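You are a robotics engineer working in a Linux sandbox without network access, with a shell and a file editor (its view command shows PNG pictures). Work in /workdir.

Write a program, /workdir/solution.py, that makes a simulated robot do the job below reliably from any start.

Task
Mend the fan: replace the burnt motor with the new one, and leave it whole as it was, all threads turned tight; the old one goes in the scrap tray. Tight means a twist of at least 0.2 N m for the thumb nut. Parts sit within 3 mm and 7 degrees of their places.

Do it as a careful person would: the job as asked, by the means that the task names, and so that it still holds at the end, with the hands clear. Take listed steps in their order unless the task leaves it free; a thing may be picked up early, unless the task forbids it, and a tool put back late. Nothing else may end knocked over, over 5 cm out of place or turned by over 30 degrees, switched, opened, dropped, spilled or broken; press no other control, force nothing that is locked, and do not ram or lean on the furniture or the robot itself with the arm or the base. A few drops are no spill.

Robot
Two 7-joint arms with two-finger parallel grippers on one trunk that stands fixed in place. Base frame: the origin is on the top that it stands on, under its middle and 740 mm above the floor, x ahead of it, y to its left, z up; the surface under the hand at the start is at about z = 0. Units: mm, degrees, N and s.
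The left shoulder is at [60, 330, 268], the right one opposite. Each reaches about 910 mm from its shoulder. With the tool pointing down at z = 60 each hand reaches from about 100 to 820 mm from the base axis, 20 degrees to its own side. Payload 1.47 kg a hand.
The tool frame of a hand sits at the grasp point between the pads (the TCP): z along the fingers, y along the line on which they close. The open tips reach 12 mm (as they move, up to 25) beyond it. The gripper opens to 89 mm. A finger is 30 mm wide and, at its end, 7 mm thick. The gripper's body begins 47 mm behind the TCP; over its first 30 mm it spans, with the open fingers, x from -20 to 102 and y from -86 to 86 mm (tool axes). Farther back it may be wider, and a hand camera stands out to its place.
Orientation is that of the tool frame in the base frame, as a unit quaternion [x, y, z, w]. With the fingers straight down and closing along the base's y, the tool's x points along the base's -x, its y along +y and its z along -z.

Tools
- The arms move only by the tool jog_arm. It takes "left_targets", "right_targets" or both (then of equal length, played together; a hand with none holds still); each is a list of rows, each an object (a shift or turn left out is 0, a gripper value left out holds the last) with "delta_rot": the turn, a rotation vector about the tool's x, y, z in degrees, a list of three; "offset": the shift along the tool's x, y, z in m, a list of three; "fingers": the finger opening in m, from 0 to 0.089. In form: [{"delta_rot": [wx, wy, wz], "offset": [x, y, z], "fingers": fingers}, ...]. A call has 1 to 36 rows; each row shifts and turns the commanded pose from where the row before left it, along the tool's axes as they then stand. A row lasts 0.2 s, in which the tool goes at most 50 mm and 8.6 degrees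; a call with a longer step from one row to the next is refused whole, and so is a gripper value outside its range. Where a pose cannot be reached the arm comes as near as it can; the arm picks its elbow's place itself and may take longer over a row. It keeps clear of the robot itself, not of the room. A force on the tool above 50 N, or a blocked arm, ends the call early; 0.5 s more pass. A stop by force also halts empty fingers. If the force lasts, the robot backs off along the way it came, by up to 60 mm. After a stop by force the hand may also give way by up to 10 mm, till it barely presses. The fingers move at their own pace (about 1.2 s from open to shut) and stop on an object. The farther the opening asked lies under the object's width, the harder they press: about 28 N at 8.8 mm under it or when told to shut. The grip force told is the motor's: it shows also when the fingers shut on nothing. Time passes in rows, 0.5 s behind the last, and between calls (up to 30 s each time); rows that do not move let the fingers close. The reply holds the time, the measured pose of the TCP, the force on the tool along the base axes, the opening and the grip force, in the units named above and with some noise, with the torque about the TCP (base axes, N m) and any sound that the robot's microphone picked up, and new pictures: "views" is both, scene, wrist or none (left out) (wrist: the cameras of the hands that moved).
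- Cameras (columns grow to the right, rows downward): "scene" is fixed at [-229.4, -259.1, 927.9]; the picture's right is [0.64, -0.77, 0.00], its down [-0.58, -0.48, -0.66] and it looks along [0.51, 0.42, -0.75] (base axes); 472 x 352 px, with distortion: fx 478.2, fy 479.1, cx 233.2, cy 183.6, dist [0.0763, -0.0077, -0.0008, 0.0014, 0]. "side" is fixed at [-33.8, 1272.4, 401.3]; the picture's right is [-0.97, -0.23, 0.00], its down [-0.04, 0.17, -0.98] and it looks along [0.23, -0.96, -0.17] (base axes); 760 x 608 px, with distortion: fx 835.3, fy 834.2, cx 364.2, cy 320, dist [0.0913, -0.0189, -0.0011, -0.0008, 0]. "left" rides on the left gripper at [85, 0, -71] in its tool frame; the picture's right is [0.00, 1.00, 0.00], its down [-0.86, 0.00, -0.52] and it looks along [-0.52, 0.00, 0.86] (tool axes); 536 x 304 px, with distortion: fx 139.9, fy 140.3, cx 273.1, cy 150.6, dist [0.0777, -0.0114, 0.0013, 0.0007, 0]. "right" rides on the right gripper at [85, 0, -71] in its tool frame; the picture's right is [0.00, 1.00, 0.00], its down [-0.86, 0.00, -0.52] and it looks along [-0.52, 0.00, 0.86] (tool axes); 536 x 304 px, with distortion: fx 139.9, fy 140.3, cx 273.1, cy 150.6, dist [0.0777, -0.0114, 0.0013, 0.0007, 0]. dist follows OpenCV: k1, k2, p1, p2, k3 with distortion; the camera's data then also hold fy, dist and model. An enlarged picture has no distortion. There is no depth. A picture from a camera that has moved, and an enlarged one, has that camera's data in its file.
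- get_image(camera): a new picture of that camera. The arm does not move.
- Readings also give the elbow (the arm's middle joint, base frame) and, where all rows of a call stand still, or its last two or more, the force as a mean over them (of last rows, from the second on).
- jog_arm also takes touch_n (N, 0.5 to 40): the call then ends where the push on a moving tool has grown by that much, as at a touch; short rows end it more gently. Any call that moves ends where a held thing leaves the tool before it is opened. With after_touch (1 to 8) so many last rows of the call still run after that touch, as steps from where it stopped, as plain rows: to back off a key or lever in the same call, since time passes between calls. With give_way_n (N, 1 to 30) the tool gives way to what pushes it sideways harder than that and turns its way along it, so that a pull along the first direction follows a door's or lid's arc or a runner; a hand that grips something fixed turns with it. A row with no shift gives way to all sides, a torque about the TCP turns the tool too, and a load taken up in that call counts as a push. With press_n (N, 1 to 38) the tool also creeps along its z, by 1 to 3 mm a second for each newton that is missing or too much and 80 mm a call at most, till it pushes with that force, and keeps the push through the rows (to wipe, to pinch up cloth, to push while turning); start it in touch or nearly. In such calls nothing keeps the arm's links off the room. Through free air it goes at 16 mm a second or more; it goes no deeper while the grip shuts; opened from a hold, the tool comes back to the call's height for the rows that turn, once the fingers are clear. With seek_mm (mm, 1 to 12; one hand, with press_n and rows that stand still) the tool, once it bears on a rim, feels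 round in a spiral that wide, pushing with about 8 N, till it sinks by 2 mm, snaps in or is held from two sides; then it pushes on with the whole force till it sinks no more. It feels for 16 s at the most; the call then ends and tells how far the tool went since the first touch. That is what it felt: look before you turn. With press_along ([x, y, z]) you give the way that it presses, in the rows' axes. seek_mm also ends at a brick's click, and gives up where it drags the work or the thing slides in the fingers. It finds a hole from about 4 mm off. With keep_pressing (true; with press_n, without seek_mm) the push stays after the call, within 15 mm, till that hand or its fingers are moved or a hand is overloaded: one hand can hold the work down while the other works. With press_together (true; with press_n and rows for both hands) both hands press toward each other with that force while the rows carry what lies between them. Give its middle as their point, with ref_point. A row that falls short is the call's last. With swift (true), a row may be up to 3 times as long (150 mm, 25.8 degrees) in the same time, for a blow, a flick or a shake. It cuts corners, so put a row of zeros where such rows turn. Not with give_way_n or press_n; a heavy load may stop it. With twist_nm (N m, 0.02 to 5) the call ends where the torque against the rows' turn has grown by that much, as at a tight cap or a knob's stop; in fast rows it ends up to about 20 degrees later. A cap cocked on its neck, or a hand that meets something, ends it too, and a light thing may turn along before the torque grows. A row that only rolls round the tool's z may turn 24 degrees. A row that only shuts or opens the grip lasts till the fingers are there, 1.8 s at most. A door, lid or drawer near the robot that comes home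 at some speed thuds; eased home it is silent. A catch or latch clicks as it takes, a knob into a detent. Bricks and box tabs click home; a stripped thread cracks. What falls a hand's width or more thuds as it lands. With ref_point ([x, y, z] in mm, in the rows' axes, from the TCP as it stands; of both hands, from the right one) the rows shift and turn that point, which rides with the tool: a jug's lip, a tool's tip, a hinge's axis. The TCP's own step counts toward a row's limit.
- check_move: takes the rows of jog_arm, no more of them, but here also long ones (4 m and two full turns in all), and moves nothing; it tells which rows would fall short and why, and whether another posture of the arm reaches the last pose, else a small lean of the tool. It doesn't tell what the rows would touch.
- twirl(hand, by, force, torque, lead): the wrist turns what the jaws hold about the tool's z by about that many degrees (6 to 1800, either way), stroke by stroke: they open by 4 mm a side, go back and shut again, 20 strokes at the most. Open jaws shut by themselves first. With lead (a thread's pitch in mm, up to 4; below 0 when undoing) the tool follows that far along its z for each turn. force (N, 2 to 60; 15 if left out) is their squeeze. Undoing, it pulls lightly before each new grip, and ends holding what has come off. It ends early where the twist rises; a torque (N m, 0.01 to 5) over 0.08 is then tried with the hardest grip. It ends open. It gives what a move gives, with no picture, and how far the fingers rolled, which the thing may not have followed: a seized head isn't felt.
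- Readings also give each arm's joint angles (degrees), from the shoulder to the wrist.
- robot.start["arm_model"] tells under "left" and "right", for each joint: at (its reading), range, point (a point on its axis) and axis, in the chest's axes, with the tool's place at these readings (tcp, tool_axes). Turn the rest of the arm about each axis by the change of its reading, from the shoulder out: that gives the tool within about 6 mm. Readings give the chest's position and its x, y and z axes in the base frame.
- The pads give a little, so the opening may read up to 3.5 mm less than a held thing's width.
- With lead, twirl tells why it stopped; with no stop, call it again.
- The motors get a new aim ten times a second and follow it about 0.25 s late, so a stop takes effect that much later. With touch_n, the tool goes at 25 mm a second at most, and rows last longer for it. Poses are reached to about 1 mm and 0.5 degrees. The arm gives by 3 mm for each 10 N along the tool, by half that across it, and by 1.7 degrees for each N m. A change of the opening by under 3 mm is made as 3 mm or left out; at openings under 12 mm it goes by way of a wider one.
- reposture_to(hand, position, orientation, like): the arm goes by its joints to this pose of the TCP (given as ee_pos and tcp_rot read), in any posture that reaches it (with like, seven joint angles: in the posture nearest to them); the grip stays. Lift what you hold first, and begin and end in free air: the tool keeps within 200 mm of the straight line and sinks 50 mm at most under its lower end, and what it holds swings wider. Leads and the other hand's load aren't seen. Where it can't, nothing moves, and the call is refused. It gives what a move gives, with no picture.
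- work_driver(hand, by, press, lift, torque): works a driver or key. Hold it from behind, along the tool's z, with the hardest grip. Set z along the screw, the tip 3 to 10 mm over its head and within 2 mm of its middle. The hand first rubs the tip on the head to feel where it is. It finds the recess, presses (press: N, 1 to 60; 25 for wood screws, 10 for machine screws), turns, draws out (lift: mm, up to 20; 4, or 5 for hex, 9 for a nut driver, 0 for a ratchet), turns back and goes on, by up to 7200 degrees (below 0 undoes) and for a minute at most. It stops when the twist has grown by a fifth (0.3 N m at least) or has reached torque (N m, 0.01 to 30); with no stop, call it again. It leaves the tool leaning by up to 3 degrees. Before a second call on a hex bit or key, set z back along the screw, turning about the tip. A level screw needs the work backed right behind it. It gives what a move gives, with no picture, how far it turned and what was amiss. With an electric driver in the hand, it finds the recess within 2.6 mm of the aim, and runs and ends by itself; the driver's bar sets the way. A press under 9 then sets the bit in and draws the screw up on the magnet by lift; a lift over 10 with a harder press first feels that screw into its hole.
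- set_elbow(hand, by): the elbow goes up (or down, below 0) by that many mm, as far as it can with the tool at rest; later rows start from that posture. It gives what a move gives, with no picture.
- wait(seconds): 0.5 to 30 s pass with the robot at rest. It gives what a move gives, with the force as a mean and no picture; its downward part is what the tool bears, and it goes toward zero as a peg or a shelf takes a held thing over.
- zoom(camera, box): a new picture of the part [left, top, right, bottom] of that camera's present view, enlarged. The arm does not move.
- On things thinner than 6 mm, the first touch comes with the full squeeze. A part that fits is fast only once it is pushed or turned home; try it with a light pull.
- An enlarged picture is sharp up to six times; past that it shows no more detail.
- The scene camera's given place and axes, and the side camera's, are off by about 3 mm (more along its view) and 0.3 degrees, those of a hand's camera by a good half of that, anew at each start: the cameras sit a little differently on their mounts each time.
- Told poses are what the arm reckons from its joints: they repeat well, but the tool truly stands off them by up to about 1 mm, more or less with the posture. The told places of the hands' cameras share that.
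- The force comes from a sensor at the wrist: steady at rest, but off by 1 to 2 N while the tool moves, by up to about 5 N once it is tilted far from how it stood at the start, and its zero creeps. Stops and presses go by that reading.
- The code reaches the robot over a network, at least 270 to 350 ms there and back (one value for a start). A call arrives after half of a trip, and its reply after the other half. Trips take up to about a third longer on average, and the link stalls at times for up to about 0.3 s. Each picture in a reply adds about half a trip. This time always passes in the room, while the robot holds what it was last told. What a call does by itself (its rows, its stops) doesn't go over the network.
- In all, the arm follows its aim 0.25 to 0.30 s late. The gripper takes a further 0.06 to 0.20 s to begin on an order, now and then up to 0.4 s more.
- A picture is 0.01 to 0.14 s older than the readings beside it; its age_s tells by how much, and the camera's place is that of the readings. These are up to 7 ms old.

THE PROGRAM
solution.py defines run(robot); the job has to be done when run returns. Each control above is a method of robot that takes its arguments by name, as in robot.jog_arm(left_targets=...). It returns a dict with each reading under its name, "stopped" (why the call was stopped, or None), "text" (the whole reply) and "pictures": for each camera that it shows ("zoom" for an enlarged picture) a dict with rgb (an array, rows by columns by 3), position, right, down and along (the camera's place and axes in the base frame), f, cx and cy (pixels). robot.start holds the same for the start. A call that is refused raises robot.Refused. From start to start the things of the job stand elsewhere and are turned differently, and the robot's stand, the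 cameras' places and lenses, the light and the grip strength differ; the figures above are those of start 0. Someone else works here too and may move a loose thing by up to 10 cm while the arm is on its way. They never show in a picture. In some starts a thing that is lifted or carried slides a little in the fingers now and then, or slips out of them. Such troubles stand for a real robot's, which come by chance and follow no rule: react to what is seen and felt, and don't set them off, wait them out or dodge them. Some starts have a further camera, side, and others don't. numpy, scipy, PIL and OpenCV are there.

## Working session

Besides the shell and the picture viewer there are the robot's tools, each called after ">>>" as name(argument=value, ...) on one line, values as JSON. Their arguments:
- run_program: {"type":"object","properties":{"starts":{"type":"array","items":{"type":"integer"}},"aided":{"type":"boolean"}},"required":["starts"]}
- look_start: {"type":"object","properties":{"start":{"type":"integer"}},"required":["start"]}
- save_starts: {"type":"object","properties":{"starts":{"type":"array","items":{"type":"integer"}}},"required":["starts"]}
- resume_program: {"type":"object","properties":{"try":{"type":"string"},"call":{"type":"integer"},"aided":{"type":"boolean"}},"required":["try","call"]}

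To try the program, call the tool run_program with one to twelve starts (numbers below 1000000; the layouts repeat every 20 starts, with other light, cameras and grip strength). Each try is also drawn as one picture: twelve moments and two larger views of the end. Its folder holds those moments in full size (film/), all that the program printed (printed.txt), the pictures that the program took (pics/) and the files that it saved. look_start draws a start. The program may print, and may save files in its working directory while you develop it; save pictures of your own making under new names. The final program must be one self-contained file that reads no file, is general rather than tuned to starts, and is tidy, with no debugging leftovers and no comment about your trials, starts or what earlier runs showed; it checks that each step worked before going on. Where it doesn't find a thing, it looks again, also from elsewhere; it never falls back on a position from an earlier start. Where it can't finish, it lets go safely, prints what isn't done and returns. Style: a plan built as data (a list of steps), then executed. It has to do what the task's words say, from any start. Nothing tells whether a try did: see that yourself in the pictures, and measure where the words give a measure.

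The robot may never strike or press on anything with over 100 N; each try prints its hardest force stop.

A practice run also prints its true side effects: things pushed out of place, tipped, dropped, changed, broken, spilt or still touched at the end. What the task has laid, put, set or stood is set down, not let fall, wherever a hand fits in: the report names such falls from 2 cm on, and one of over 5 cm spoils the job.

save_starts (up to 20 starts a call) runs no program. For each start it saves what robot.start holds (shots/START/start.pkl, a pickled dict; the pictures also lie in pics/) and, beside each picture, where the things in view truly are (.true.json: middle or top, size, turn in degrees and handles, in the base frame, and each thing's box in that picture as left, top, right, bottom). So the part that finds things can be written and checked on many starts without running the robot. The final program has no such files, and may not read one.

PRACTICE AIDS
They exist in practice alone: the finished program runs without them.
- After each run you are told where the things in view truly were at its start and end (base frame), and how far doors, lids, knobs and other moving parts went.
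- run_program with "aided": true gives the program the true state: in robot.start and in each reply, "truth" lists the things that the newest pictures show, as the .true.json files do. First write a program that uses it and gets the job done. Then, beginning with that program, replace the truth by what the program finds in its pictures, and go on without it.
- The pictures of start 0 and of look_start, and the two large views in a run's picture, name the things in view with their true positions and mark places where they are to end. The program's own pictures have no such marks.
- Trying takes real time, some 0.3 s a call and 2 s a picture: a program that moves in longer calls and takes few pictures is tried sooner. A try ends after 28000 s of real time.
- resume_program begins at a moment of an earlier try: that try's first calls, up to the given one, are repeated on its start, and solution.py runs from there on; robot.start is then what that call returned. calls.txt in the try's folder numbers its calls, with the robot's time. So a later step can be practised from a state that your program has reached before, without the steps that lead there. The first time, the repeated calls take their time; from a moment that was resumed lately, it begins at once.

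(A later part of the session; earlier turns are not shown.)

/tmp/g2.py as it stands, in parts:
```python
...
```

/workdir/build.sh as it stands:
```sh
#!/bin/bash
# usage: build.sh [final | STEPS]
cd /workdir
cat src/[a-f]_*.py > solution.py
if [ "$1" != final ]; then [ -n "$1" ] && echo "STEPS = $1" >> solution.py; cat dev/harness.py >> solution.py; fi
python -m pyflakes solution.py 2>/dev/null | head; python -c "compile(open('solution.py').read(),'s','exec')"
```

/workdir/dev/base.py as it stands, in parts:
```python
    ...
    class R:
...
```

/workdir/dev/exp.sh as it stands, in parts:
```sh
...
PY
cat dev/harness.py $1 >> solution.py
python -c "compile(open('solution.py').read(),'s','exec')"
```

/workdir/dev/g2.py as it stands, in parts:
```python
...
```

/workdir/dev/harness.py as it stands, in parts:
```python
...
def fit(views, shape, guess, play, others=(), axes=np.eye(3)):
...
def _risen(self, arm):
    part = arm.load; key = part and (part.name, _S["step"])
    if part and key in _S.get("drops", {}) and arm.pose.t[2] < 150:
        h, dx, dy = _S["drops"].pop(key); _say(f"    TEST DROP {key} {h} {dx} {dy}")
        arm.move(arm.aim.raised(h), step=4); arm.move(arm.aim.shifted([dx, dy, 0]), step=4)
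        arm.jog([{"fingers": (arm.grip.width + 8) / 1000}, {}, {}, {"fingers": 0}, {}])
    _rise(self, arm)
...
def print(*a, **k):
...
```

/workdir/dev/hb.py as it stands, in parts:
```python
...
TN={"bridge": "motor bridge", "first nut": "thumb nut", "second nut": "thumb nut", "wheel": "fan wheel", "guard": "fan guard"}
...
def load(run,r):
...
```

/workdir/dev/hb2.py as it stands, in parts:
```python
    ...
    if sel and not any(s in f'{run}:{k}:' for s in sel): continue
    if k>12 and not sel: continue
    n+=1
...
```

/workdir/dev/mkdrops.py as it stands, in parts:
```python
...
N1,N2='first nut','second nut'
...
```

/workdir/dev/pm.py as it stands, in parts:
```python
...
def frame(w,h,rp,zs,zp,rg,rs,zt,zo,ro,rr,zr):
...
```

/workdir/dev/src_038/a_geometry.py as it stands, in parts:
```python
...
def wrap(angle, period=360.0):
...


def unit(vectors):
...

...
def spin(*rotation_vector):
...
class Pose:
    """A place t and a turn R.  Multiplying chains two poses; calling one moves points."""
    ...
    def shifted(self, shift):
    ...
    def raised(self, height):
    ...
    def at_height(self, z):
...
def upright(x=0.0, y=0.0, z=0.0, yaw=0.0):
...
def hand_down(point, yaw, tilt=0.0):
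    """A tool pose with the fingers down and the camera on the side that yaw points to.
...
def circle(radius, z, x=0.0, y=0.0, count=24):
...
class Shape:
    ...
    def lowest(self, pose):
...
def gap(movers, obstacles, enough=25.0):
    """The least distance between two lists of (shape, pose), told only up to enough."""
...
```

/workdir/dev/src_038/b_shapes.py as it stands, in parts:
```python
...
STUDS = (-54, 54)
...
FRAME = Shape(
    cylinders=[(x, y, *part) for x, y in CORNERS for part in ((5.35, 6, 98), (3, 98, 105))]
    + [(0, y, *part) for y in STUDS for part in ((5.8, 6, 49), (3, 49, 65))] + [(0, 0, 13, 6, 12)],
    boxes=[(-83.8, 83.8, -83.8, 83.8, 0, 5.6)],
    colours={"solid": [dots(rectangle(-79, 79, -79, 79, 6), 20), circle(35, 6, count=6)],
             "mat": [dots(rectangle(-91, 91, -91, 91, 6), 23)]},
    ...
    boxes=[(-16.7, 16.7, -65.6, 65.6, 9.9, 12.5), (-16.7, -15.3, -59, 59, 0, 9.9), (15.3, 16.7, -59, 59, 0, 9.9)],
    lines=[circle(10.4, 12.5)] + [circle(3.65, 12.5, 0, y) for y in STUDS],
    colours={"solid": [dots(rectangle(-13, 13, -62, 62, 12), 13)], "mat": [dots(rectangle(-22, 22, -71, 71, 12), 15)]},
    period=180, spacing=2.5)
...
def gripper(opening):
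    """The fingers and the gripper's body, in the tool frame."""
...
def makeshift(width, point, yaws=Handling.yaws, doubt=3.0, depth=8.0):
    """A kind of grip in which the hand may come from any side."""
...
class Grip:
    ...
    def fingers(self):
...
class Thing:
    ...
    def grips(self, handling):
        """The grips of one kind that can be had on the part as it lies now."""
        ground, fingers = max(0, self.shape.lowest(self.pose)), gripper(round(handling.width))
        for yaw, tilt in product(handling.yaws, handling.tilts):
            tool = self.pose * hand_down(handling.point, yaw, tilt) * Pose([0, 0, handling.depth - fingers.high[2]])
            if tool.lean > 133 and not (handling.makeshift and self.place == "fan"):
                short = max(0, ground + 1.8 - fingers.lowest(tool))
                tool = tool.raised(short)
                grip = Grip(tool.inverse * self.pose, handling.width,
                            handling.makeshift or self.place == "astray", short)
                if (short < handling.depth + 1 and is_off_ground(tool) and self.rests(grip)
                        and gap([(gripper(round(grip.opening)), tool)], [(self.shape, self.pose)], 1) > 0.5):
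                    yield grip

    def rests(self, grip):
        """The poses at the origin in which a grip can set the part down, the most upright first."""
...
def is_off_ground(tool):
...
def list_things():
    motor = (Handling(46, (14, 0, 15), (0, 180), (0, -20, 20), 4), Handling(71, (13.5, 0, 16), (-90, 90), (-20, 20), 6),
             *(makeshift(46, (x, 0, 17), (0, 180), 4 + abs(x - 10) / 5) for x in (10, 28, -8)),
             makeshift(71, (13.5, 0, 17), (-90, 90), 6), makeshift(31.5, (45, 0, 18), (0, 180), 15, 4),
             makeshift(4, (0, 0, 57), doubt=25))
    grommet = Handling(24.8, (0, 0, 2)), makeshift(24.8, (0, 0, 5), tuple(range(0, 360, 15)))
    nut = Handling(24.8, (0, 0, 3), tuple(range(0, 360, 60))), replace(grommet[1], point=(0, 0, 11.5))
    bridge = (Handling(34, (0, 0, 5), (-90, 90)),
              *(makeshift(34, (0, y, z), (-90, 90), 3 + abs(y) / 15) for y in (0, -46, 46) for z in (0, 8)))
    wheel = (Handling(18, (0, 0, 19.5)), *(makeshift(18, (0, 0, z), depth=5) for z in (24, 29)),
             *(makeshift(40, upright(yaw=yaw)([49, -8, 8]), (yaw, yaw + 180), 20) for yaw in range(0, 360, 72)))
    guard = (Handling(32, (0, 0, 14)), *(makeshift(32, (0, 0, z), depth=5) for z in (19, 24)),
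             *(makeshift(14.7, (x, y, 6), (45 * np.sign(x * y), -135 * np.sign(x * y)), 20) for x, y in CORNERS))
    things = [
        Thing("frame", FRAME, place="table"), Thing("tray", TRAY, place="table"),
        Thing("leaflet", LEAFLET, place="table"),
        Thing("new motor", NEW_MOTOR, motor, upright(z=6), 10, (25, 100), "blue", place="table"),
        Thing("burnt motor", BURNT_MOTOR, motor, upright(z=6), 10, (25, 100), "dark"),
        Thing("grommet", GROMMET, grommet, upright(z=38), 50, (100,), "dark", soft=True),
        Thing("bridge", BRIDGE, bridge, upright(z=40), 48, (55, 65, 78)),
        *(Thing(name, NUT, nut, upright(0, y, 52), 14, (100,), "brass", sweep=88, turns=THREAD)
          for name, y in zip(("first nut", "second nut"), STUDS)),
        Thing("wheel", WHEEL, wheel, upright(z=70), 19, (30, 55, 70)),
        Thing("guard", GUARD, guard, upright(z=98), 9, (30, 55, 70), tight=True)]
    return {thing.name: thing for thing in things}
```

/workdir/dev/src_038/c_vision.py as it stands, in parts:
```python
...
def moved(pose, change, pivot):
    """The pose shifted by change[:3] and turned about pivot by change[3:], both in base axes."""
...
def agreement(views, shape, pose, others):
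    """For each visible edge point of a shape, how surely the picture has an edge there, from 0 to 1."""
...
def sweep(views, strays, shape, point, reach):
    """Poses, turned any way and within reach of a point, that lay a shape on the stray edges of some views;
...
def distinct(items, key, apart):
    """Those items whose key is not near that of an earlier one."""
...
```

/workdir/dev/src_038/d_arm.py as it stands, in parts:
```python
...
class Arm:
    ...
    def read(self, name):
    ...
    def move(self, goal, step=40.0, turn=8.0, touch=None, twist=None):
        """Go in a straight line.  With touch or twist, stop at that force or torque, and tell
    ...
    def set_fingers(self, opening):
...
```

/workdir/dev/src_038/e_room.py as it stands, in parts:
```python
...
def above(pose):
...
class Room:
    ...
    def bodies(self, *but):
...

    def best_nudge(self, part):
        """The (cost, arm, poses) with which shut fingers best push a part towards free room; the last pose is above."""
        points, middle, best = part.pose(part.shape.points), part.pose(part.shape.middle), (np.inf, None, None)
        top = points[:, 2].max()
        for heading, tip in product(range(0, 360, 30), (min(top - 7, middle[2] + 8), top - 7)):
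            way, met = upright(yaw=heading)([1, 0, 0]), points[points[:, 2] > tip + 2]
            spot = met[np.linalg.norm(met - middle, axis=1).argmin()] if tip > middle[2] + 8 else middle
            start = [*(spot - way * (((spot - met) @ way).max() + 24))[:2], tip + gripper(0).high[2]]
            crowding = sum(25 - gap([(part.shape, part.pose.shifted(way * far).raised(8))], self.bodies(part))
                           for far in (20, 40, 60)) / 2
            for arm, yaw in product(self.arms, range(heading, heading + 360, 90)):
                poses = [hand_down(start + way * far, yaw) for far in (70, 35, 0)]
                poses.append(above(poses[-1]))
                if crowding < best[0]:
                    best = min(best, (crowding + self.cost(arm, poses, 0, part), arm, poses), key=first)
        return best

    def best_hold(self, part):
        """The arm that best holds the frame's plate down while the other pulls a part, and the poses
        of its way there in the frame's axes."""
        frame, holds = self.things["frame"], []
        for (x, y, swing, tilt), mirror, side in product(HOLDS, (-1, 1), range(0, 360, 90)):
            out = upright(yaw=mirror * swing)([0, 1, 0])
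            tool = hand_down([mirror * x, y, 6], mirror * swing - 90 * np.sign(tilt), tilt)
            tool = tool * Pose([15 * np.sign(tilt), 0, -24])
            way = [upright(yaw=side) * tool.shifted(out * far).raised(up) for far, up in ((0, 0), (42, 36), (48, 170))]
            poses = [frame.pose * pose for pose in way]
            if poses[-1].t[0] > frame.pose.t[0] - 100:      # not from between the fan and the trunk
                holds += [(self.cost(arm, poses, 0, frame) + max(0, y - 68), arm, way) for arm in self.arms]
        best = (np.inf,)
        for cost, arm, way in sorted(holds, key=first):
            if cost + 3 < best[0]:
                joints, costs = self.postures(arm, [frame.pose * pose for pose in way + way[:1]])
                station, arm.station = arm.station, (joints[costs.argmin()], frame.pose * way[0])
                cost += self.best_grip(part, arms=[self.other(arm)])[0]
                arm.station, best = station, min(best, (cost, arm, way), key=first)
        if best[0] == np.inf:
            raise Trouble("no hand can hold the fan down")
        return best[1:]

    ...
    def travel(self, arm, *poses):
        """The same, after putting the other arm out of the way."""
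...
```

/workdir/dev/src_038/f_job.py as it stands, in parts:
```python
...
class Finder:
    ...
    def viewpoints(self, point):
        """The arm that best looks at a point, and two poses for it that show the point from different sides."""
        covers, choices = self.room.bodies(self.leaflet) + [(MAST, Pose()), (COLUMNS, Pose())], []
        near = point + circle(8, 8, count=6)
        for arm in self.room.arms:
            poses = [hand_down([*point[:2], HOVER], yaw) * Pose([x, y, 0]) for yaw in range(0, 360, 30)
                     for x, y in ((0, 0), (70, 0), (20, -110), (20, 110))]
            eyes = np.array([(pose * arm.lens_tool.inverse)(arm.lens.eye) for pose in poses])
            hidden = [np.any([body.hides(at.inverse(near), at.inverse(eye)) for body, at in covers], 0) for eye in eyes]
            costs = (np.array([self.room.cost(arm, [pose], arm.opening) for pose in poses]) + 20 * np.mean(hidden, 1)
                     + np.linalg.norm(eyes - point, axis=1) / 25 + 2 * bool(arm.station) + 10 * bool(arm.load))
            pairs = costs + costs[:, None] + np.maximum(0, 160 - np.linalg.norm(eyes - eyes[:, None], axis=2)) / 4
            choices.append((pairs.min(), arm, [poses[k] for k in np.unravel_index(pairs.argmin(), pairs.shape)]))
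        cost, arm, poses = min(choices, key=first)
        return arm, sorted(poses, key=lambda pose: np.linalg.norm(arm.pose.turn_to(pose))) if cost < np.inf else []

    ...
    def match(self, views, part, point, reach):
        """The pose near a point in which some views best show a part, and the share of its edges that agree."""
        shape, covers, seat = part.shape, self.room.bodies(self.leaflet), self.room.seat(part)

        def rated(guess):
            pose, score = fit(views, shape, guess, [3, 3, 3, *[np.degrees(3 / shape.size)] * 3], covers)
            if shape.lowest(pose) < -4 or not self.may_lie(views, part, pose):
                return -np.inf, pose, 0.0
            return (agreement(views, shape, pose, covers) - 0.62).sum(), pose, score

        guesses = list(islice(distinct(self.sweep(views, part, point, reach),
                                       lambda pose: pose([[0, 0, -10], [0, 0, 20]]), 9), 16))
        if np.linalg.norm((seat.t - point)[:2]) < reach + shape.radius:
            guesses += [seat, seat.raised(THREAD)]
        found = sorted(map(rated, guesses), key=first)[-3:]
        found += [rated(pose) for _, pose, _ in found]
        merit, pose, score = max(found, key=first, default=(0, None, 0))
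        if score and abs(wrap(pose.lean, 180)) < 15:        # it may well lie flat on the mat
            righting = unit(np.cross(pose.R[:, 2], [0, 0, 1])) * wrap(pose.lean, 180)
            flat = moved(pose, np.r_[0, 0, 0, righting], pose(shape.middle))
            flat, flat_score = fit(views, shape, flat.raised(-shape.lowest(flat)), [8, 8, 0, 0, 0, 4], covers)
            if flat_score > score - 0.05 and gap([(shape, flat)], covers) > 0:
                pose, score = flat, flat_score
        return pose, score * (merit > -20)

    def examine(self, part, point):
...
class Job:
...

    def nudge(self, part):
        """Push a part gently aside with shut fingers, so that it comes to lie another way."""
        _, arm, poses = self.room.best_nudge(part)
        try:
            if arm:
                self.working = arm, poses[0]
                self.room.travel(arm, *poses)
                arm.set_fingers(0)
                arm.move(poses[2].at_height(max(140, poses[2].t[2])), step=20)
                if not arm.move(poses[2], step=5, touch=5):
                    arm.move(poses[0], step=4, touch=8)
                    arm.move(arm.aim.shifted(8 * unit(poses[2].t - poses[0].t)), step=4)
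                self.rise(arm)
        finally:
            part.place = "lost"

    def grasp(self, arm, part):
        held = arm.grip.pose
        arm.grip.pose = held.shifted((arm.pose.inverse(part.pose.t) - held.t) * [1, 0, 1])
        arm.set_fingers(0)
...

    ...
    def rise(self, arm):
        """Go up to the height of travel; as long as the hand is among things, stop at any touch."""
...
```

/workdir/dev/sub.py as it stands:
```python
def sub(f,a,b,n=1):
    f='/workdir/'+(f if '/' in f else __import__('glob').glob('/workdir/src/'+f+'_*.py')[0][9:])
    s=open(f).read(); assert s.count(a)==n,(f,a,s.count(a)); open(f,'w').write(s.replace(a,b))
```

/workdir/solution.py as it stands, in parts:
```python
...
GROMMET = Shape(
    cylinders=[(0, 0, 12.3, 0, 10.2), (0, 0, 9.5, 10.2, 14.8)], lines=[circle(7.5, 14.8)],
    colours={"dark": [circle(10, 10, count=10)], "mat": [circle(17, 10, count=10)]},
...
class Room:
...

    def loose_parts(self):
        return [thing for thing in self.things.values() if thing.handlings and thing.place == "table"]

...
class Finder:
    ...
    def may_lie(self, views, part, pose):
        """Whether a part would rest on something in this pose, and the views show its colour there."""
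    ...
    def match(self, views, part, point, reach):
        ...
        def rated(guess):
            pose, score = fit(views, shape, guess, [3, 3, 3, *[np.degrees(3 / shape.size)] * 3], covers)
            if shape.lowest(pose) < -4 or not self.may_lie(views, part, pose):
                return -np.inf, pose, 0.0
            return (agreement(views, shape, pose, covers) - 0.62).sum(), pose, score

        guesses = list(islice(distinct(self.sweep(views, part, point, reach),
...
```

View /tmp/o.png

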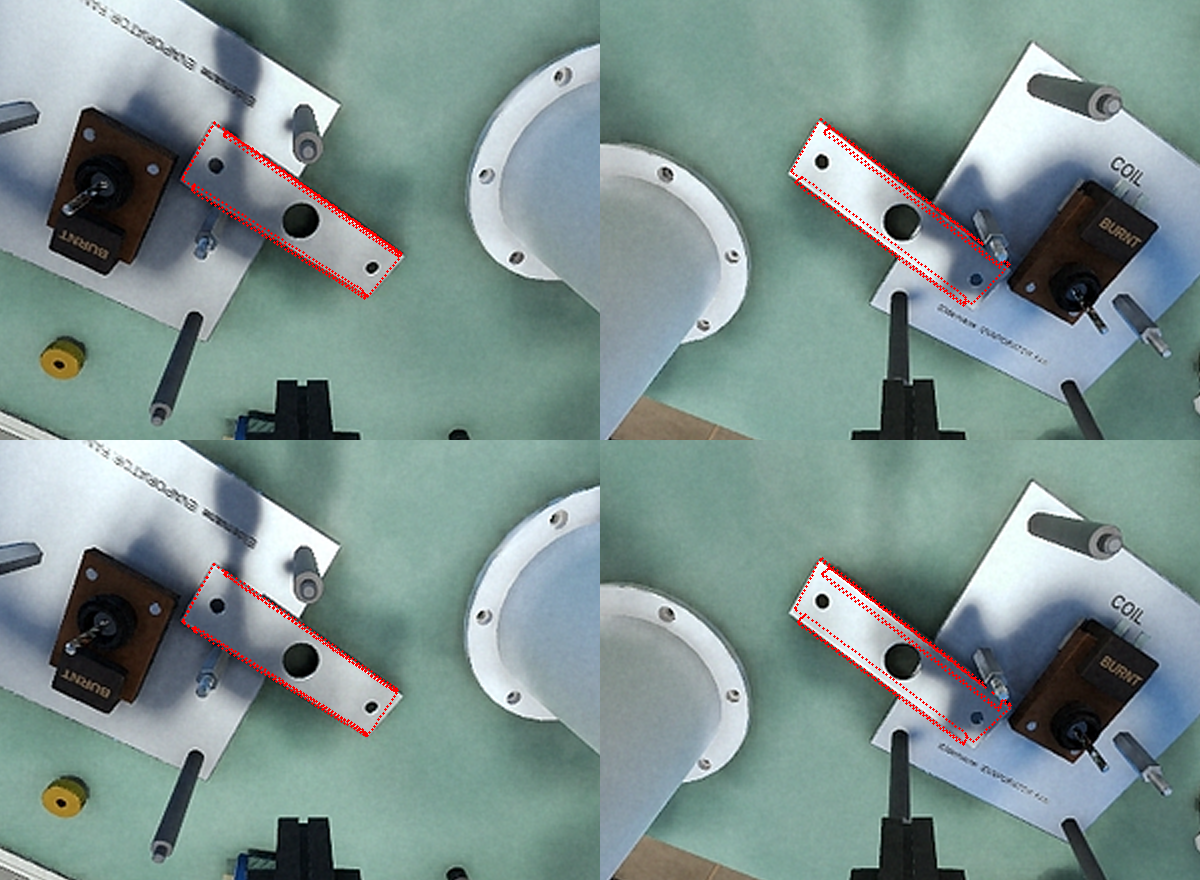

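```bash
cd /workdir; cat > /tmp/ed5.py <<'EOF'
exec(open('/workdir/dev/sub.py').read())
sub('b', '''    lines=[circle(10.4, 12.5)] + [circle(3.65, 12.5, 0, y) for y in STUDS],
''', '''    lines=[circle(radius, z, 0, y) for radius, y in zip((10.4, 3.65, 3.65), (0, *STUDS)) for z in (9.9, 12.5)],
''')
sub('b', '''        ground, fingers = max(0, self.shape.lowest(self.pose)), gripper(round(handling.width))
        for yaw, tilt in product(handling.yaws, handling.tilts):
            tool = self.pose * hand_down(handling.point, yaw, tilt) * Pose([0, 0, handling.depth - fingers.high[2]])
            if tool.lean > 133 and not (handling.makeshift and self.place == "fan"):
                short = max(0, ground + 1.8 - fingers.lowest(tool))
                tool = tool.raised(short)
                grip = Grip(tool.inverse * self.pose, handling.width,
                            handling.makeshift or self.place == "astray", short)
                if (short < handling.depth + 1 and is_off_ground(tool) and self.rests(grip)
                        and gap([(gripper(round(grip.opening)), tool)], [(self.shape, self.pose)], 1) > 0.5):
                    yield grip
''', '''        ground, fingers = max(0, self.shape.lowest(self.pose)), gripper(round(handling.width))
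        askew = handling.makeshift or self.place == "astray"
        for yaw, tilt in product(handling.yaws, handling.tilts):
            deep = self.pose * hand_down(handling.point, yaw, tilt) * Pose([0, 0, handling.depth - fingers.high[2]])
            if deep.lean < 133 or handling.makeshift and self.place == "fan":
                continue
            for short in sorted({max(0, ground + clear - fingers.lowest(deep)) for clear in (1.8, 4.6, 7.4)[:1 + 2 * askew]}):
                tool = deep.raised(short)
                grip = Grip(tool.inverse * self.pose, handling.width, askew, short)
                if (short < handling.depth + 1 and is_off_ground(tool) and self.rests(grip)
                        and gap([(gripper(round(grip.opening)), tool)], [(self.shape, self.pose)], 1) > 0.5):
                    yield grip
''')
sub('b', '''*(makeshift(34, (0, y, z), (-90, 90), 3 + abs(y) / 15) for y in (0, -46, 46) for z in (0, 8)))''',
 '''*(makeshift(34, (0, y, z), (-90, 90), 3 + abs(y) / 15) for y in (0, -46, 46, -60, 60) for z in (1, 11)))''')
sub('f', '''            return (agreement(views, shape, pose, covers) - 0.62).sum(), pose, score
''', '''            return (score - 0.62) * len(agreement(views, shape, pose, covers)) ** 0.5, pose, score
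''')
sub('f', '''        if score and abs(wrap(pose.lean, 180)) < 15:        # it may well lie flat on the mat
            righting = unit(np.cross(pose.R[:, 2], [0, 0, 1])) * wrap(pose.lean, 180)
            flat = moved(pose, np.r_[0, 0, 0, righting], pose(shape.middle))
            flat, flat_score = fit(views, shape, flat.raised(-shape.lowest(flat)), [8, 8, 0, 0, 0, 4], covers)
            if flat_score > score - 0.05 and gap([(shape, flat)], covers) > 0:
                pose, score = flat, flat_score
        return pose, score * (merit > -20)
''', '''        if score and abs(wrap(pose.lean, 180)) < 15:        # it may well lie flat, on the mat or the frame's plate
            righting = unit(np.cross(pose.R[:, 2], [0, 0, 1])) * wrap(pose.lean, 180)
            level = moved(pose, np.r_[0, 0, 0, righting], pose(shape.middle))
            for ground in (0, 6):
                flat, flat_score = fit(views, shape, level.raised(ground - shape.lowest(level)), [8, 8, 0, 0, 0, 4], covers)
                apart = gap([(shape, flat)], [(FRAME, self.frame.pose)])
                if flat_score > score - 0.05 and (0 < apart < 1 if ground else apart > 0):
                    return flat, flat_score
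        return pose, score
''')
sub('f', '''        merit, pose, score = max(found, key=first, default=(0, None, 0))''', '''        _, pose, score = max(found, key=first, default=(0, None, 0))''')
sub('f', '''arm.move(poses[0], step=4, touch=8)''', '''arm.move(poses[0], step=2, touch=6)''')
sub('dev/harness.py', 'arm.pose.t[2] < 150', 'arm.pose.t[2] < 175')
EOF
python /tmp/ed5.py; export OMP_NUM_THREADS=1 OPENBLAS_NUM_THREADS=1; (python dev/g2.py 038_start0:7 038_start0:9 038_start3:1 038_start3:5 > /tmp/h0.txt 2>&1 &  python dev/g2.py 038_start15:3 038_start15:5 038_start15:7 037_start12:-1 > /tmp/h1.txt 2>&1; wait); cat /tmp/h0.txt /tmp/h1.txt | sed 's/np.float64//g' | grep -v "^   " | cut -c1-170
```

```text
038_start0 7 bridge astray 0.79 [178.43 190.86  38.28] 71
  best inf None 0.0
  nudge 20.075014842775403 (array([196.98, 119.03, 101.81]), array([161.98, 179.65, 101.81]))
038_start0 9 bridge astray 0.86 [159.17 206.2    6.  ] 0
  best 59.733907484314244 ('right', 34, 4, [0, 55, 65, 78]) 1.5
  nudge 39.54929923349318 (array([204.48, 284.68,  35.5 ]), array([169.48, 224.06,  35.5 ]))
038_start3 1 bridge astray 0.92 [212.5   29.93   6.  ] 0
  best inf None 1.8
  nudge inf None
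038_start3 5 bridge astray 0.88 [212.61  29.85   6.  ] 0
  best inf None 2.0
  nudge inf None
038_start15 3 wheel table 0.95 [ 191.57 -123.04    0.  ] 0
  best 4.808553910382648 ('left', 18, 0, [0, 30, 30, 55, 55, 70]) 0.2
  nudge 0.002338477062541596 (array([ 158.62, -123.96,   46.4 ]), array([ 228.62, -123.96,   46.4 ]))
038_start15 5 bridge astray 0.85 [109.89  80.27   6.  ] 0
  best inf None 1.5
  nudge 51.87960546691728 (array([19.5 , 80.27, 35.5 ]), array([89.5 , 80.27, 35.5 ]))
038_start15 7 bridge astray 0.84 [124.67  65.86   6.  ] 0
  best inf None 1.6
  nudge 46.668593130871486 (array([170.08, 144.51,  35.5 ]), array([135.08,  83.89,  35.5 ]))
037_start12 -1 bridge astray 0.95 [172.73 173.89  12.5 ] 180
  best 90.08400179929725 ('right', 34, 34, [78, 180]) 1.5
  nudge 24.463915556105196 (array([256.75, 173.89,  29.5 ]), array([186.75, 173.89,  29.5 ]))
```

```bash
cd /workdir; cat > /tmp/ed6.py <<'EOF'
exec(open('/workdir/dev/sub.py').read())
s=open('/workdir/src/e_room.py').read()
a=s.index('    def best_nudge'); b=s.index('    def best_hold')
s=s[:a]+'''    def best_nudge(self, part):
        """The (cost, arm, poses) with which shut fingers best push a part towards free room, or else drag it
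        there by its top.  The poses are the stroke's end, its middle, its start and the one above that."""
        points, middle, best = part.pose(part.shape.points), part.pose(part.shape.middle), (np.inf, None, None)
        top = points[:, 2].max()
        level, crest = min(top - 7, middle[2] + 8), points[points[:, 2] > top - 3]
        for heading in range(0, 360, 20):
            way = upright(yaw=heading)([1, 0, 0])
            behind = middle - way * (((middle - points[points[:, 2] > level]) @ way).max() + 24)
            front = crest[crest @ way > (crest @ way).max() - 20].mean(0)
            gaps = [gap([(part.shape, part.pose.shifted(way * far).raised(8))], self.bodies(part))
                    for far in (10, 20, 35, 60)]
            crowding = 15 * ((1 - np.array(gaps) / 25) ** 3).sum()
            for (cost, spot, tip), arm, yaw in product(((crowding, behind, level), (crowding + 8, front, top - 4)),
                                                       self.arms, range(heading, heading + 360, 90)):
                if cost < best[0]:
                    start = hand_down([*spot[:2], tip + gripper(0).high[2]], yaw)
                    poses = [start.shifted(70 * way), start.shifted(35 * way), start, above(start)]
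                    best = min(best, (cost + self.cost(arm, poses, 0, part), arm, poses), key=first)
        return best

'''+s[b:]
open('/workdir/src/e_room.py','w').write(s)
s=open('/workdir/src/f_job.py').read()
a=s.index('    def nudge'); b=s.index('    def grasp')
s=s[:a]+'''    def nudge(self, part):
        """Move a part gently along with shut fingers, so that it comes to lie another way."""
        _, arm, poses = self.room.best_nudge(part)
        try:
            if arm:
                self.working, start, stroke = (arm, poses[0]), poses[2], poses[0].t - poses[2].t
                self.room.travel(arm, *poses)
                arm.set_fingers(0)
                arm.move(start.at_height(max(140, start.t[2] + 20)), step=20)
                if not (arm.move(start.raised(12), step=5, touch=4)
                        or arm.move(start, step=1.5, touch=4) and arm.pose.t[2] > start.t[2] + 8):
                    arm.move(arm.aim.shifted(stroke), step=2, touch=9)
                    arm.move(arm.aim.shifted(-5 * unit(stroke)).raised(5))
                self.rise(arm)
        finally:
            part.place = "lost"

'''+s[b:]
open('/workdir/src/f_job.py','w').write(s)
sub('b','''            for short in sorted({max(0, ground + clear - fingers.lowest(deep)) for clear in (1.8, 4.6, 7.4)[:1 + 2 * askew]}):
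''','''            for short in np.unique(np.maximum(0, heights - fingers.lowest(deep))):
''')
sub('b','''        ground, fingers = max(0, self.shape.lowest(self.pose)), gripper(round(handling.width))
        askew = handling.makeshift or self.place == "astray"
''','''        fingers, askew = gripper(round(handling.width)), handling.makeshift or self.place == "astray"
        heights = max(0, self.shape.lowest(self.pose)) + np.array([1.8, 4.6, 7.4] if askew else [1.8])
''')
sub('f','''                flat, flat_score = fit(views, shape, level.raised(ground - shape.lowest(level)), [8, 8, 0, 0, 0, 4], covers)
''','''                guess = level.raised(ground - shape.lowest(level))
                flat, flat_score = fit(views, shape, guess, [8, 8, 0, 0, 0, 4], covers)
''')
EOF
python /tmp/ed6.py; export OMP_NUM_THREADS=1 OPENBLAS_NUM_THREADS=1; (python dev/g2.py 038_start0:7 038_start3:1 > /tmp/h0.txt 2>&1 &  python dev/g2.py 038_start15:5 038_start15:7 > /tmp/h1.txt 2>&1; wait); cat /tmp/h0.txt /tmp/h1.txt | sed 's/np.float64//g' | grep -v "^   " | cut -c1-170
nohup sh -c 'python dev/hb2.py 0 > /tmp/h0.txt 2>&1 &  python dev/hb2.py 1 > /tmp/h1.txt 2>&1; wait; touch /tmp/hdone' >/dev/null 2>&1 &
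sleep 500; cat /tmp/h0.txt /tmp/h1.txt | wc -l
```

```text
038_start0 7 bridge astray 0.79 [178.43 190.86  38.28] 71
  best inf None 0.0
  nudge 27.355755365641965 (array([215.77, 190.87,  72.29]), array([145.77, 190.87,  72.29]))
038_start3 1 bridge astray 0.92 [212.5   29.93   6.  ] 0
  best inf None 1.7
  nudge 40.25649265720333 (array([173.43,  73.1 ,  38.5 ]), array([119.81, 118.1 ,  38.5 ]))
038_start15 5 bridge astray 0.85 [109.89  80.27   6.  ] 0
  best inf None 1.7
  nudge 71.46804574984174 (array([ 32.97, 108.26,  35.5 ]), array([98.75, 84.32, 35.5 ]))
038_start15 7 bridge astray 0.84 [124.67  65.86   6.  ] 0
  best inf None 1.6
  nudge 57.897271912808506 (array([154.44, 116.98,  38.5 ]), array([166.6 , 185.92,  38.5 ]))
91
```

```bash
cd /workdir; for i in $(seq 56); do pgrep -f hb2.py >/dev/null || break; sleep 10; done; cat /tmp/h0.txt /tmp/h1.txt | wc -l; sort -V /tmp/h0.txt /tmp/h1.txt | grep "BAD\|MISS\|Error\|bridge\|wheel\|guard" | grep -v "03[46].*nut.*none" | awk '!($0 ~ /err [012] / && $0 !~ /BAD|MISS/)'; sort -V /tmp/h0.txt /tmp/h1.txt | awk '{for(i=1;i<=NF;i++){if($i=="s")s=$(i+1); if($i=="err")e=$(i+1)}; if($0 ~ / err / && e>7 && s>0.3) print}' | head -20
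```

```text
146
034_start10 1 wheel d 57 s 0.89 err 3 lean 0 0 cpu 11 
036_start2 2 first nut d 45 s 0.91 err 6 lean 7 180 cpu 9 BAD
036_start9 5 bridge d 999 s 0.79 err -1 lean 180 None cpu 13 
037_start2 1 first nut d 28 none MISS
037_start9 3 bridge d 1 s 0.75 err 3 lean 180 180 cpu 12 
037_start9 9 bridge d 999 s 0.78 err -1 lean 180 None cpu 13 
037_start12 10 grommet d 186 s 0.51 err 177 lean 167 0 cpu 9 BAD
038_start6 1 wheel d 5 s 0.79 err 4 lean 49 50 cpu 12 
038_start7 7 bridge d 1 s 0.7 err 2 lean 169 14 cpu 13 BAD
038_start10 1 wheel d 3 s 0.91 err 3 lean 25 25 cpu 11 
038_start15 1 wheel d 4 s 0.75 err 3 lean 81 80 cpu 10 
038_start15 9 bridge d 276 s 0.57 err 330 lean 93 0 cpu 13 BAD
038_start16 1 wheel d 3 s 0.85 err 4 lean 36 37 cpu 11 
034_start5 6 grommet d 168 s 0.41 err 198 lean 116 0 cpu 7 
034_start7 7 burnt motor d 159 s 0.36 err 213 lean 76 0 cpu 7 
036_start1 2 new motor d 112 s 0.39 err 50 lean 87 55 cpu 9 
037_start2 9 grommet d 129 s 0.33 err 103 lean 112 0 cpu 8 
037_start12 1 burnt motor d 205 s 0.39 err 266 lean 109 0 cpu 10 
037_start12 3 burnt motor d 89 s 0.45 err 32 lean 146 0 cpu 10 
037_start12 9 grommet d 157 s 0.46 err 205 lean 104 0 cpu 9 
037_start12 10 grommet d 186 s 0.51 err 177 lean 167 0 cpu 9 BAD
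038_start15 9 bridge d 276 s 0.57 err 330 lean 93 0 cpu 13 BAD
```

```bash
cd /workdir; cat > dev/g4.py <<'EOF'
import sys; args=sys.argv[1:]; sys.argv=sys.argv[:1]
exec(open('/workdir/dev/g2.py').read())
for a in args:
    run,k=a.split(':'); r=pickle.load(open(f'/workdir/runs/{run}/rounds.pkl','rb'))[int(k)]
    job,part,vs=load(run,r); f=job.finder; part.place='lost'; shape=part.shape; covers=job.room.bodies(f.leaflet)
    print(a,[(t['centre'],t['tilt']) for t in r['truth'][-1].get(TN.get(part.name,part.name),[])])
    gs=list(islice(distinct(f.sweep(vs,part,r['point'],35+shape.size/2),lambda pose: pose([[0,0,-10],[0,0,20]]),9),16)); out=[]
    def R(g):
        p,s=fit(vs,shape,g,[3,3,3,*[np.degrees(3/shape.size)]*3],covers); return (round(float(s),2),len(agreement(vs,shape,p,covers)),round(p.lean),p(shape.middle).round().tolist()),p
    out=sorted(map(R,gs),key=lambda x:-x[0][0]); print('  ',len(gs),[o[0] for o in out[:5]])
    tw=out[0][1]*Pose([0,0,22.6],spin(0,180,0)); o=R(tw); print('   twin',o[0],R(o[1])[0])
EOF
export OMP_NUM_THREADS=1 OPENBLAS_NUM_THREADS=1; python dev/g4.py 036_start2:2 036_start2:1 038_start7:7 038_start0:9 037_start9:3 037_start9:9 037_start47:3 034_start9:7
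```

```text
036_start2:2 [([180.0, 65.0, 60.0], 0), ([208.0, -66.0, 15.0], 180)]
   16 [(0.91, 182, 7, [208.0, -65.0, 9.0]), (0.87, 183, 9, [207.0, -65.0, 9.0]), (0.83, 281, 176, [208.0, -65.0, 15.0]), (0.68, 176, 26, [209.0, -67.0, 10.0]), (0.63, 192, 33, [209.0, -66.0, 13.0])]
   twin (0.86, 274, 179, [207.0, -65.0, 14.0]) (0.86, 275, 178, [207.0, -66.0, 14.0])
036_start2:1 [([180.0, 65.0, 60.0], 0), ([208.0, -66.0, 15.0], 180)]
   16 [(0.9, 180, 11, [207.0, -64.0, 10.0]), (0.89, 182, 7, [208.0, -65.0, 9.0]), (0.87, 276, 177, [208.0, -65.0, 14.0]), (0.76, 178, 12, [210.0, -65.0, 11.0]), (0.76, 172, 12, [206.0, -65.0, 12.0])]
   twin (0.86, 278, 177, [208.0, -65.0, 14.0]) (0.87, 278, 178, [208.0, -65.0, 14.0])
038_start7:7 [([243.0, -20.0, 14.0], 14)]
   16 [(0.88, 617, 12, [242.0, -19.0, 11.0]), (0.71, 638, 18, [241.0, -18.0, 16.0]), (0.69, 897, 170, [244.0, -21.0, 15.0]), (0.68, 612, 11, [251.0, -32.0, 9.0]), (0.64, 1008, 95, [212.0, -8.0, 78.0])]
   twin (0.67, 913, 168, [243.0, -21.0, 18.0]) (0.68, 915, 168, [243.0, -22.0, 17.0])
038_start0:9 [([158.0, 205.0, 11.0], 7)]
   16 [(0.95, 662, 8, [158.0, 206.0, 10.0]), (0.79, 994, 159, [159.0, 207.0, 15.0]), (0.78, 986, 170, [159.0, 207.0, 16.0]), (0.78, 686, 24, [157.0, 206.0, 11.0]), (0.77, 620, 5, [159.0, 206.0, 11.0])]
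   twin (0.74, 989, 172, [159.0, 207.0, 19.0]) (0.75, 986, 172, [159.0, 207.0, 18.0])
037_start9:3 [([406.0, -101.0, 6.0], 180)]
   16 [(0.9, 687, 1, [408.0, -99.0, -1.0]), (0.79, 1002, 171, [407.0, -99.0, 7.0]), (0.65, 932, 70, [418.0, -108.0, 58.0]), (0.65, 880, 70, [420.0, -108.0, 64.0]), (0.62, 1007, 165, [407.0, -100.0, 12.0])]
   twin (0.79, 1000, 180, [407.0, -99.0, 7.0]) (0.76, 1002, 180, [408.0, -99.0, 5.0])
037_start9:9 []
   16 [(0.92, 686, 2, [410.0, -95.0, 1.0]), (0.83, 1061, 172, [409.0, -95.0, 7.0]), (0.74, 912, 162, [410.0, -95.0, 8.0]), (0.73, 686, 12, [409.0, -95.0, 6.0]), (0.65, 1054, 168, [408.0, -96.0, 14.0])]
   twin (0.8, 1005, 177, [409.0, -95.0, 7.0]) (0.81, 1005, 177, [409.0, -95.0, 6.0])
037_start47:3 [([204.0, 365.0, 9.0], 180), ([320.0, 67.0, 9.0], 0)]
   16 [(0.91, 320, 178, [203.0, 364.0, 10.0]), (0.89, 321, 176, [203.0, 365.0, 8.0]), (0.88, 216, 4, [203.0, 364.0, 2.0]), (0.69, 209, 36, [203.0, 366.0, 5.0]), (0.68, 210, 35, [201.0, 364.0, 5.0])]
   twin (0.89, 216, 4, [203.0, 364.0, 2.0]) (0.88, 216, 4, [203.0, 364.0, 2.0])
034_start9:7 [([180.0, 119.0, 66.0], 0), ([320.0, -14.0, 9.0], 0)]
   16 [(0.89, 117, 2, [321.0, -13.0, 7.0]), (0.7, 124, 29, [323.0, -18.0, 4.0]), (0.69, 122, 21, [323.0, -10.0, 4.0]), (0.69, 128, 164, [322.0, -14.0, 7.0]), (0.62, 120, 26, [325.0, -15.0, 4.0])]
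   twin (0.53, 201, 173, [321.0, -12.0, 13.0]) (0.55, 210, 171, [321.0, -12.0, 13.0])
```

```bash
cd /workdir; cat > /tmp/ed7.py <<'EOF'
exec(open('/workdir/dev/sub.py').read())
sub('f', '''            if shape.lowest(pose) < -4 or not self.may_lie(views, part, pose):
                return -np.inf, pose, 0.0
            return (score - 0.62) * len(agreement(views, shape, pose, covers)) ** 0.5, pose, score
''', '''            sunk = self.room.sunk(shape, pose)
            if sunk > 7 or not self.may_lie(views, part, pose):
                return -np.inf, pose, 0.0
            return (score - 0.62 - max(0, sunk - 1) / 25) * len(agreement(views, shape, pose, covers)) ** 0.5, pose, score
''')
sub('f', '''            sunk = self.room.sunk(shape, pose)
''', '''            sunk, edges = self.room.sunk(shape, pose), len(agreement(views, shape, pose, covers))
''')
sub('f', '''* len(agreement(views, shape, pose, covers)) ** 0.5, pose, score''', '''* edges ** 0.5, pose, score''')
sub('f', '''                apart = gap([(shape, flat)], [(FRAME, self.frame.pose)])
                if flat_score > score - 0.05 and (0 < apart < 1 if ground else apart > 0):
''', '''                if flat_score > score - 0.05 and self.room.sunk(shape, flat) < 1 < self.room.sunk(shape, flat.raised(-2)):
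''')
sub('f', '''                if flat_score > score - 0.05 and self.room.sunk(shape, flat) < 1 < self.room.sunk(shape, flat.raised(-2)):
''', '''                if flat_score > score - 0.05 and abs(self.room.sunk(shape, flat)) < 1:
''')
sub('e', '''    def loose_parts(self):''', '''    def sunk(self, shape, pose):
        """How deep a body would reach into the table or the frame's plate; below 0 if it is above them."""
        points = (self.things["frame"].pose.inverse * pose)(shape.points)
        return (6 * (np.abs(points[:, :2]).max(1) < 81) - points[:, 2]).max()

    def loose_parts(self):''')
EOF
python /tmp/ed7.py; export OMP_NUM_THREADS=1 OPENBLAS_NUM_THREADS=1; S="036_start2:2: 036_start2:1: 036_start2:3: 038_start7:7: 038_start0:9: 037_start9:3: 037_start9:9: 037_start47:3: 034_start9:7: 038_start3:1: 038_start6:1: 038_start15:1: 038_start16:1: 038_start10:1: 034_start10:1: 037_start57:3: 037_start57:1: 036_start35:1: 036_start11:12: 034_start17:4:"; (python dev/hb2.py 0 $S > /tmp/h0.txt 2>&1 &  python dev/hb2.py 1 $S > /tmp/h1.txt 2>&1; wait); sort -V /tmp/h0.txt /tmp/h1.txt
cat > dev/drops5.txt <<'EOF'
{3:[('bridge',0,170,60,35)],
8:[('guard',0,200,-25,85),('bridge',0,150,-40,30)],
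15:[('wheel',0,200,-60,-55),('bridge',0,200,-65,-45)],
16:[('guard',0,100,100,30),('burnt motor',0,150,-60,60)],
4:[('guard',0,150,65,-50),('wheel',0,200,70,70)],
13:[('guard',0,220,110,-60),('grommet',0,150,45,-30)],
9:[('guard',0,60,-40,-105),('burnt motor',0,200,10,58)],
0:[(N2,0,200,55,10),('bridge',0,150,10,55),('burnt motor',0,120,65,65)]}
EOF
./build.sh final; python dev/lint.py solution.py | tail -2; rm -rf dev/src_039; cp -r src dev/src_039; ./build.sh 11 && python dev/mkdrops.py dev/drops5.txt
```

```text
034_start9 7 second nut d 17 s 0.84 err 2 lean 0 0 cpu 10 
034_start10 1 wheel d 57 s 0.89 err 3 lean 0 0 cpu 13 
034_start17 4 burnt motor d 7 s 0.83 err 2 lean 9 10 cpu 12 
036_start2 1 first nut d 33 s 0.86 err 1 lean 180 180 cpu 8 
036_start2 2 first nut d 45 s 0.85 err 1 lean 180 180 cpu 9 
036_start2 3 first nut d 1 s 0.86 err 1 lean 180 180 cpu 9 
036_start11 12 first nut d 2 s 0.93 err 2 lean 0 0 cpu 9 
036_start35 1 second nut d 4 s 0.76 err 1 lean 0 0 cpu 8 
037_start9 3 bridge d 1 s 0.75 err 3 lean 180 180 cpu 15 
037_start9 9 bridge d 999 s 0.78 err -1 lean 180 None cpu 15 
037_start47 3 second nut d 8 s 0.9 err 2 lean 180 180 cpu 8 
037_start57 1 new motor d 66 s 0.9 err 1 lean 0 0 cpu 13 
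037_start57 3 new motor d 38 s 0.89 err 1 lean 137 136 cpu 13 
038_start0 9 bridge d 1 s 0.77 err 2 lean 180 7 cpu 15 BAD
038_start3 1 bridge d 1 s 0.77 err 4 lean 165 0 cpu 13 BAD
038_start6 1 wheel d 5 s 0.79 err 4 lean 49 50 cpu 12 
038_start7 7 bridge d 1 s 0.64 err 72 lean 95 14 cpu 15 BAD
038_start10 1 wheel d 3 s 0.91 err 3 lean 25 25 cpu 12 
038_start15 1 wheel d 4 s 0.75 err 3 lean 81 80 cpu 12 
038_start16 1 wheel d 3 s 0.85 err 4 lean 36 37 cpu 12 
unused methods []
long lines []
```

```bash
cd /workdir; cat > /tmp/ed8.py <<'EOF'
exec(open('/workdir/dev/sub.py').read())
sub('f', 'if sunk > 7 or', 'if sunk > 10 or')
sub('f', 'max(0, sunk - 1) / 25', 'max(0, sunk - 3) / 25')
sub('f', 'np.maximum(0, 160 - np.linalg', 'np.maximum(0, 260 - np.linalg')
sub('dev/g4.py', "round(p.lean),p(shape.middle).round().tolist()),p", "round(p.lean),'sunk',round(float(job.room.sunk(shape,p)),1)),p")
EOF
python /tmp/ed8.py; export OMP_NUM_THREADS=1 OPENBLAS_NUM_THREADS=1; (python dev/g4.py 036_start2:2 038_start7:7 038_start0:9 038_start0:11 > /tmp/h0.txt & python dev/g4.py 037_start9:3 038_start3:1 038_start3:5 038_start15:5 > /tmp/h1.txt; wait); cat /tmp/h0.txt /tmp/h1.txt | grep -v twin | cut -c1-150
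```

```text
036_start2:2 [([180.0, 65.0, 60.0], 0), ([208.0, -66.0, 15.0], 180)]
   16 [(0.91, 182, 7, 'sunk', 6.1), (0.87, 183, 9, 'sunk', 5.8), (0.83, 281, 176, 'sunk', -0.0), (0.68, 176, 26, 'sunk', 6.2), (0.63, 192, 33, 'sunk',
038_start7:7 [([243.0, -20.0, 14.0], 14)]
   16 [(0.88, 617, 12, 'sunk', 7.2), (0.71, 638, 18, 'sunk', 8.6), (0.69, 897, 170, 'sunk', 2.6), (0.68, 612, 11, 'sunk', 9.1), (0.64, 1008, 95, 'sunk
038_start0:9 [([158.0, 205.0, 11.0], 7)]
   16 [(0.95, 662, 8, 'sunk', 4.6), (0.79, 994, 159, 'sunk', 5.7), (0.78, 986, 170, 'sunk', -1.3), (0.78, 686, 24, 'sunk', 13.9), (0.77, 620, 5, 'sunk
038_start0:11 [([158.0, 205.0, 11.0], 7)]
   16 [(0.96, 662, 8, 'sunk', 4.4), (0.79, 904, 164, 'sunk', 2.0), (0.77, 893, 166, 'sunk', 1.1), (0.76, 686, 23, 'sunk', 14.1), (0.74, 641, 13, 'sunk
037_start9:3 [([406.0, -101.0, 6.0], 180)]
   16 [(0.9, 687, 1, 'sunk', 7.6), (0.79, 1002, 171, 'sunk', 2.7), (0.65, 932, 70, 'sunk', 3.5), (0.65, 880, 70, 'sunk', -3.0), (0.62, 1007, 165, 'sun
038_start3:1 [([213.0, 29.0, 12.0], 0)]
   16 [(0.92, 646, 11, 'sunk', 5.0), (0.86, 644, 7, 'sunk', 3.9), (0.84, 717, 16, 'sunk', 9.8), (0.78, 966, 167, 'sunk', 2.9), (0.77, 885, 165, 'sunk'
038_start3:5 [([213.0, 29.0, 12.0], 0)]
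   16 [(0.87, 646, 10, 'sunk', 4.0), (0.87, 670, 10, 'sunk', 5.8), (0.79, 670, 17, 'sunk', 9.1), (0.77, 985, 178, 'sunk', -5.2), (0.75, 653, 11, 'sunk
038_start15:5 [([110.0, 80.0, 12.0], 0)]
   16 [(0.86, 673, 4, 'sunk', 2.4), (0.73, 1067, 169, 'sunk', -1.3), (0.69, 731, 9, 'sunk', 3.8), (0.67, 731, 18, 'sunk', 0.5), (0.66, 663, 11, 'sunk'
```

```bash
cd /workdir; cat > /tmp/ed9.py <<'EOF'
exec(open('/workdir/dev/sub.py').read())
sub('f', 'return (score - 0.62 - max(0, sunk - 3) / 25) * edges ** 0.5, pose, score', 'return score - max(0, sunk - 2) / 35 + np.log1p(edges) / 15, pose, score')
sub('dev/hb2.py', "if k>12 and not sel", "if k>12 and not sel or d>100 and k%2")
EOF
python /tmp/ed9.py; export OMP_NUM_THREADS=1 OPENBLAS_NUM_THREADS=1
nohup sh -c 'python dev/hb2.py 0 > /tmp/h0.txt 2>&1 &  python dev/hb2.py 1 > /tmp/h1.txt 2>&1; wait' >/dev/null 2>&1 &
sleep 570
```

```text
(no output)
```

```bash
cd /workdir; for i in $(seq 56); do pgrep -f "python dev/hb2.py" >/dev/null || break; sleep 10; done; cat /tmp/h0.txt /tmp/h1.txt | wc -l; sort -V /tmp/h0.txt /tmp/h1.txt | grep "BAD\|MISS\|Error" | grep -v "03[46].*nut.*none"
```

```text
134
037_start2 1 first nut d 28 none MISS
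037_start2 4 grommet d 6 s 0.91 err 5 lean 178 2 cpu 10 BAD
037_start12 10 grommet d 186 s 0.52 err 243 lean 90 0 cpu 10 BAD
```

```bash
cd /workdir; python - <<'EOF'
exec(open('/workdir/dev/sub.py').read())
sub('b','lines=[circle(7.5, 14.8)],','lines=[circle(7.5, z) for z in (0, 14.8)],')
EOF
export OMP_NUM_THREADS=1 OPENBLAS_NUM_THREADS=1; S=$(cat /tmp/h0.txt /tmp/h1.txt | awk '$3=="grommet" && $5<60 {printf "%s:%s: ",$1,$2}'); (python dev/hb2.py 0 $S > /tmp/i0.txt 2>&1 &  python dev/hb2.py 1 $S > /tmp/i1.txt 2>&1; wait); sort -V /tmp/i0.txt /tmp/i1.txt; ./build.sh final; python dev/lint.py solution.py | tail -2; rm -rf dev/src_039; cp -r src dev/src_039; ./build.sh 11 && python dev/mkdrops.py dev/drops5.txt
```

```text
034_start0 3 grommet d 6 s 0.91 err 1 lean 0 0 cpu 8 
034_start5 4 grommet d 23 s 0.82 err 1 lean 0 0 cpu 9 
034_start5 10 grommet d 1 s 0.85 err 1 lean 0 0 cpu 9 
034_start7 12 grommet d 7 s 0.83 err 1 lean 0 0 cpu 9 
034_start17 2 grommet d 15 s 0.81 err 1 lean 1 0 cpu 9 
034_start17 11 grommet d 18 s 0.78 err 1 lean 2 0 cpu 10 
037_start2 4 grommet d 6 s 0.84 err 1 lean 2 2 cpu 9 
037_start2 6 grommet d 3 s 0.8 err 2 lean 89 90 cpu 9 
037_start2 11 grommet d 1 s 0.93 err 1 lean 0 0 cpu 9 
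037_start12 12 grommet d 52 s 0.86 err 1 lean 0 0 cpu 9 
038_start10 11 grommet d 3 s 0.87 err 1 lean 163 158 cpu 9 
unused methods []
long lines []
```

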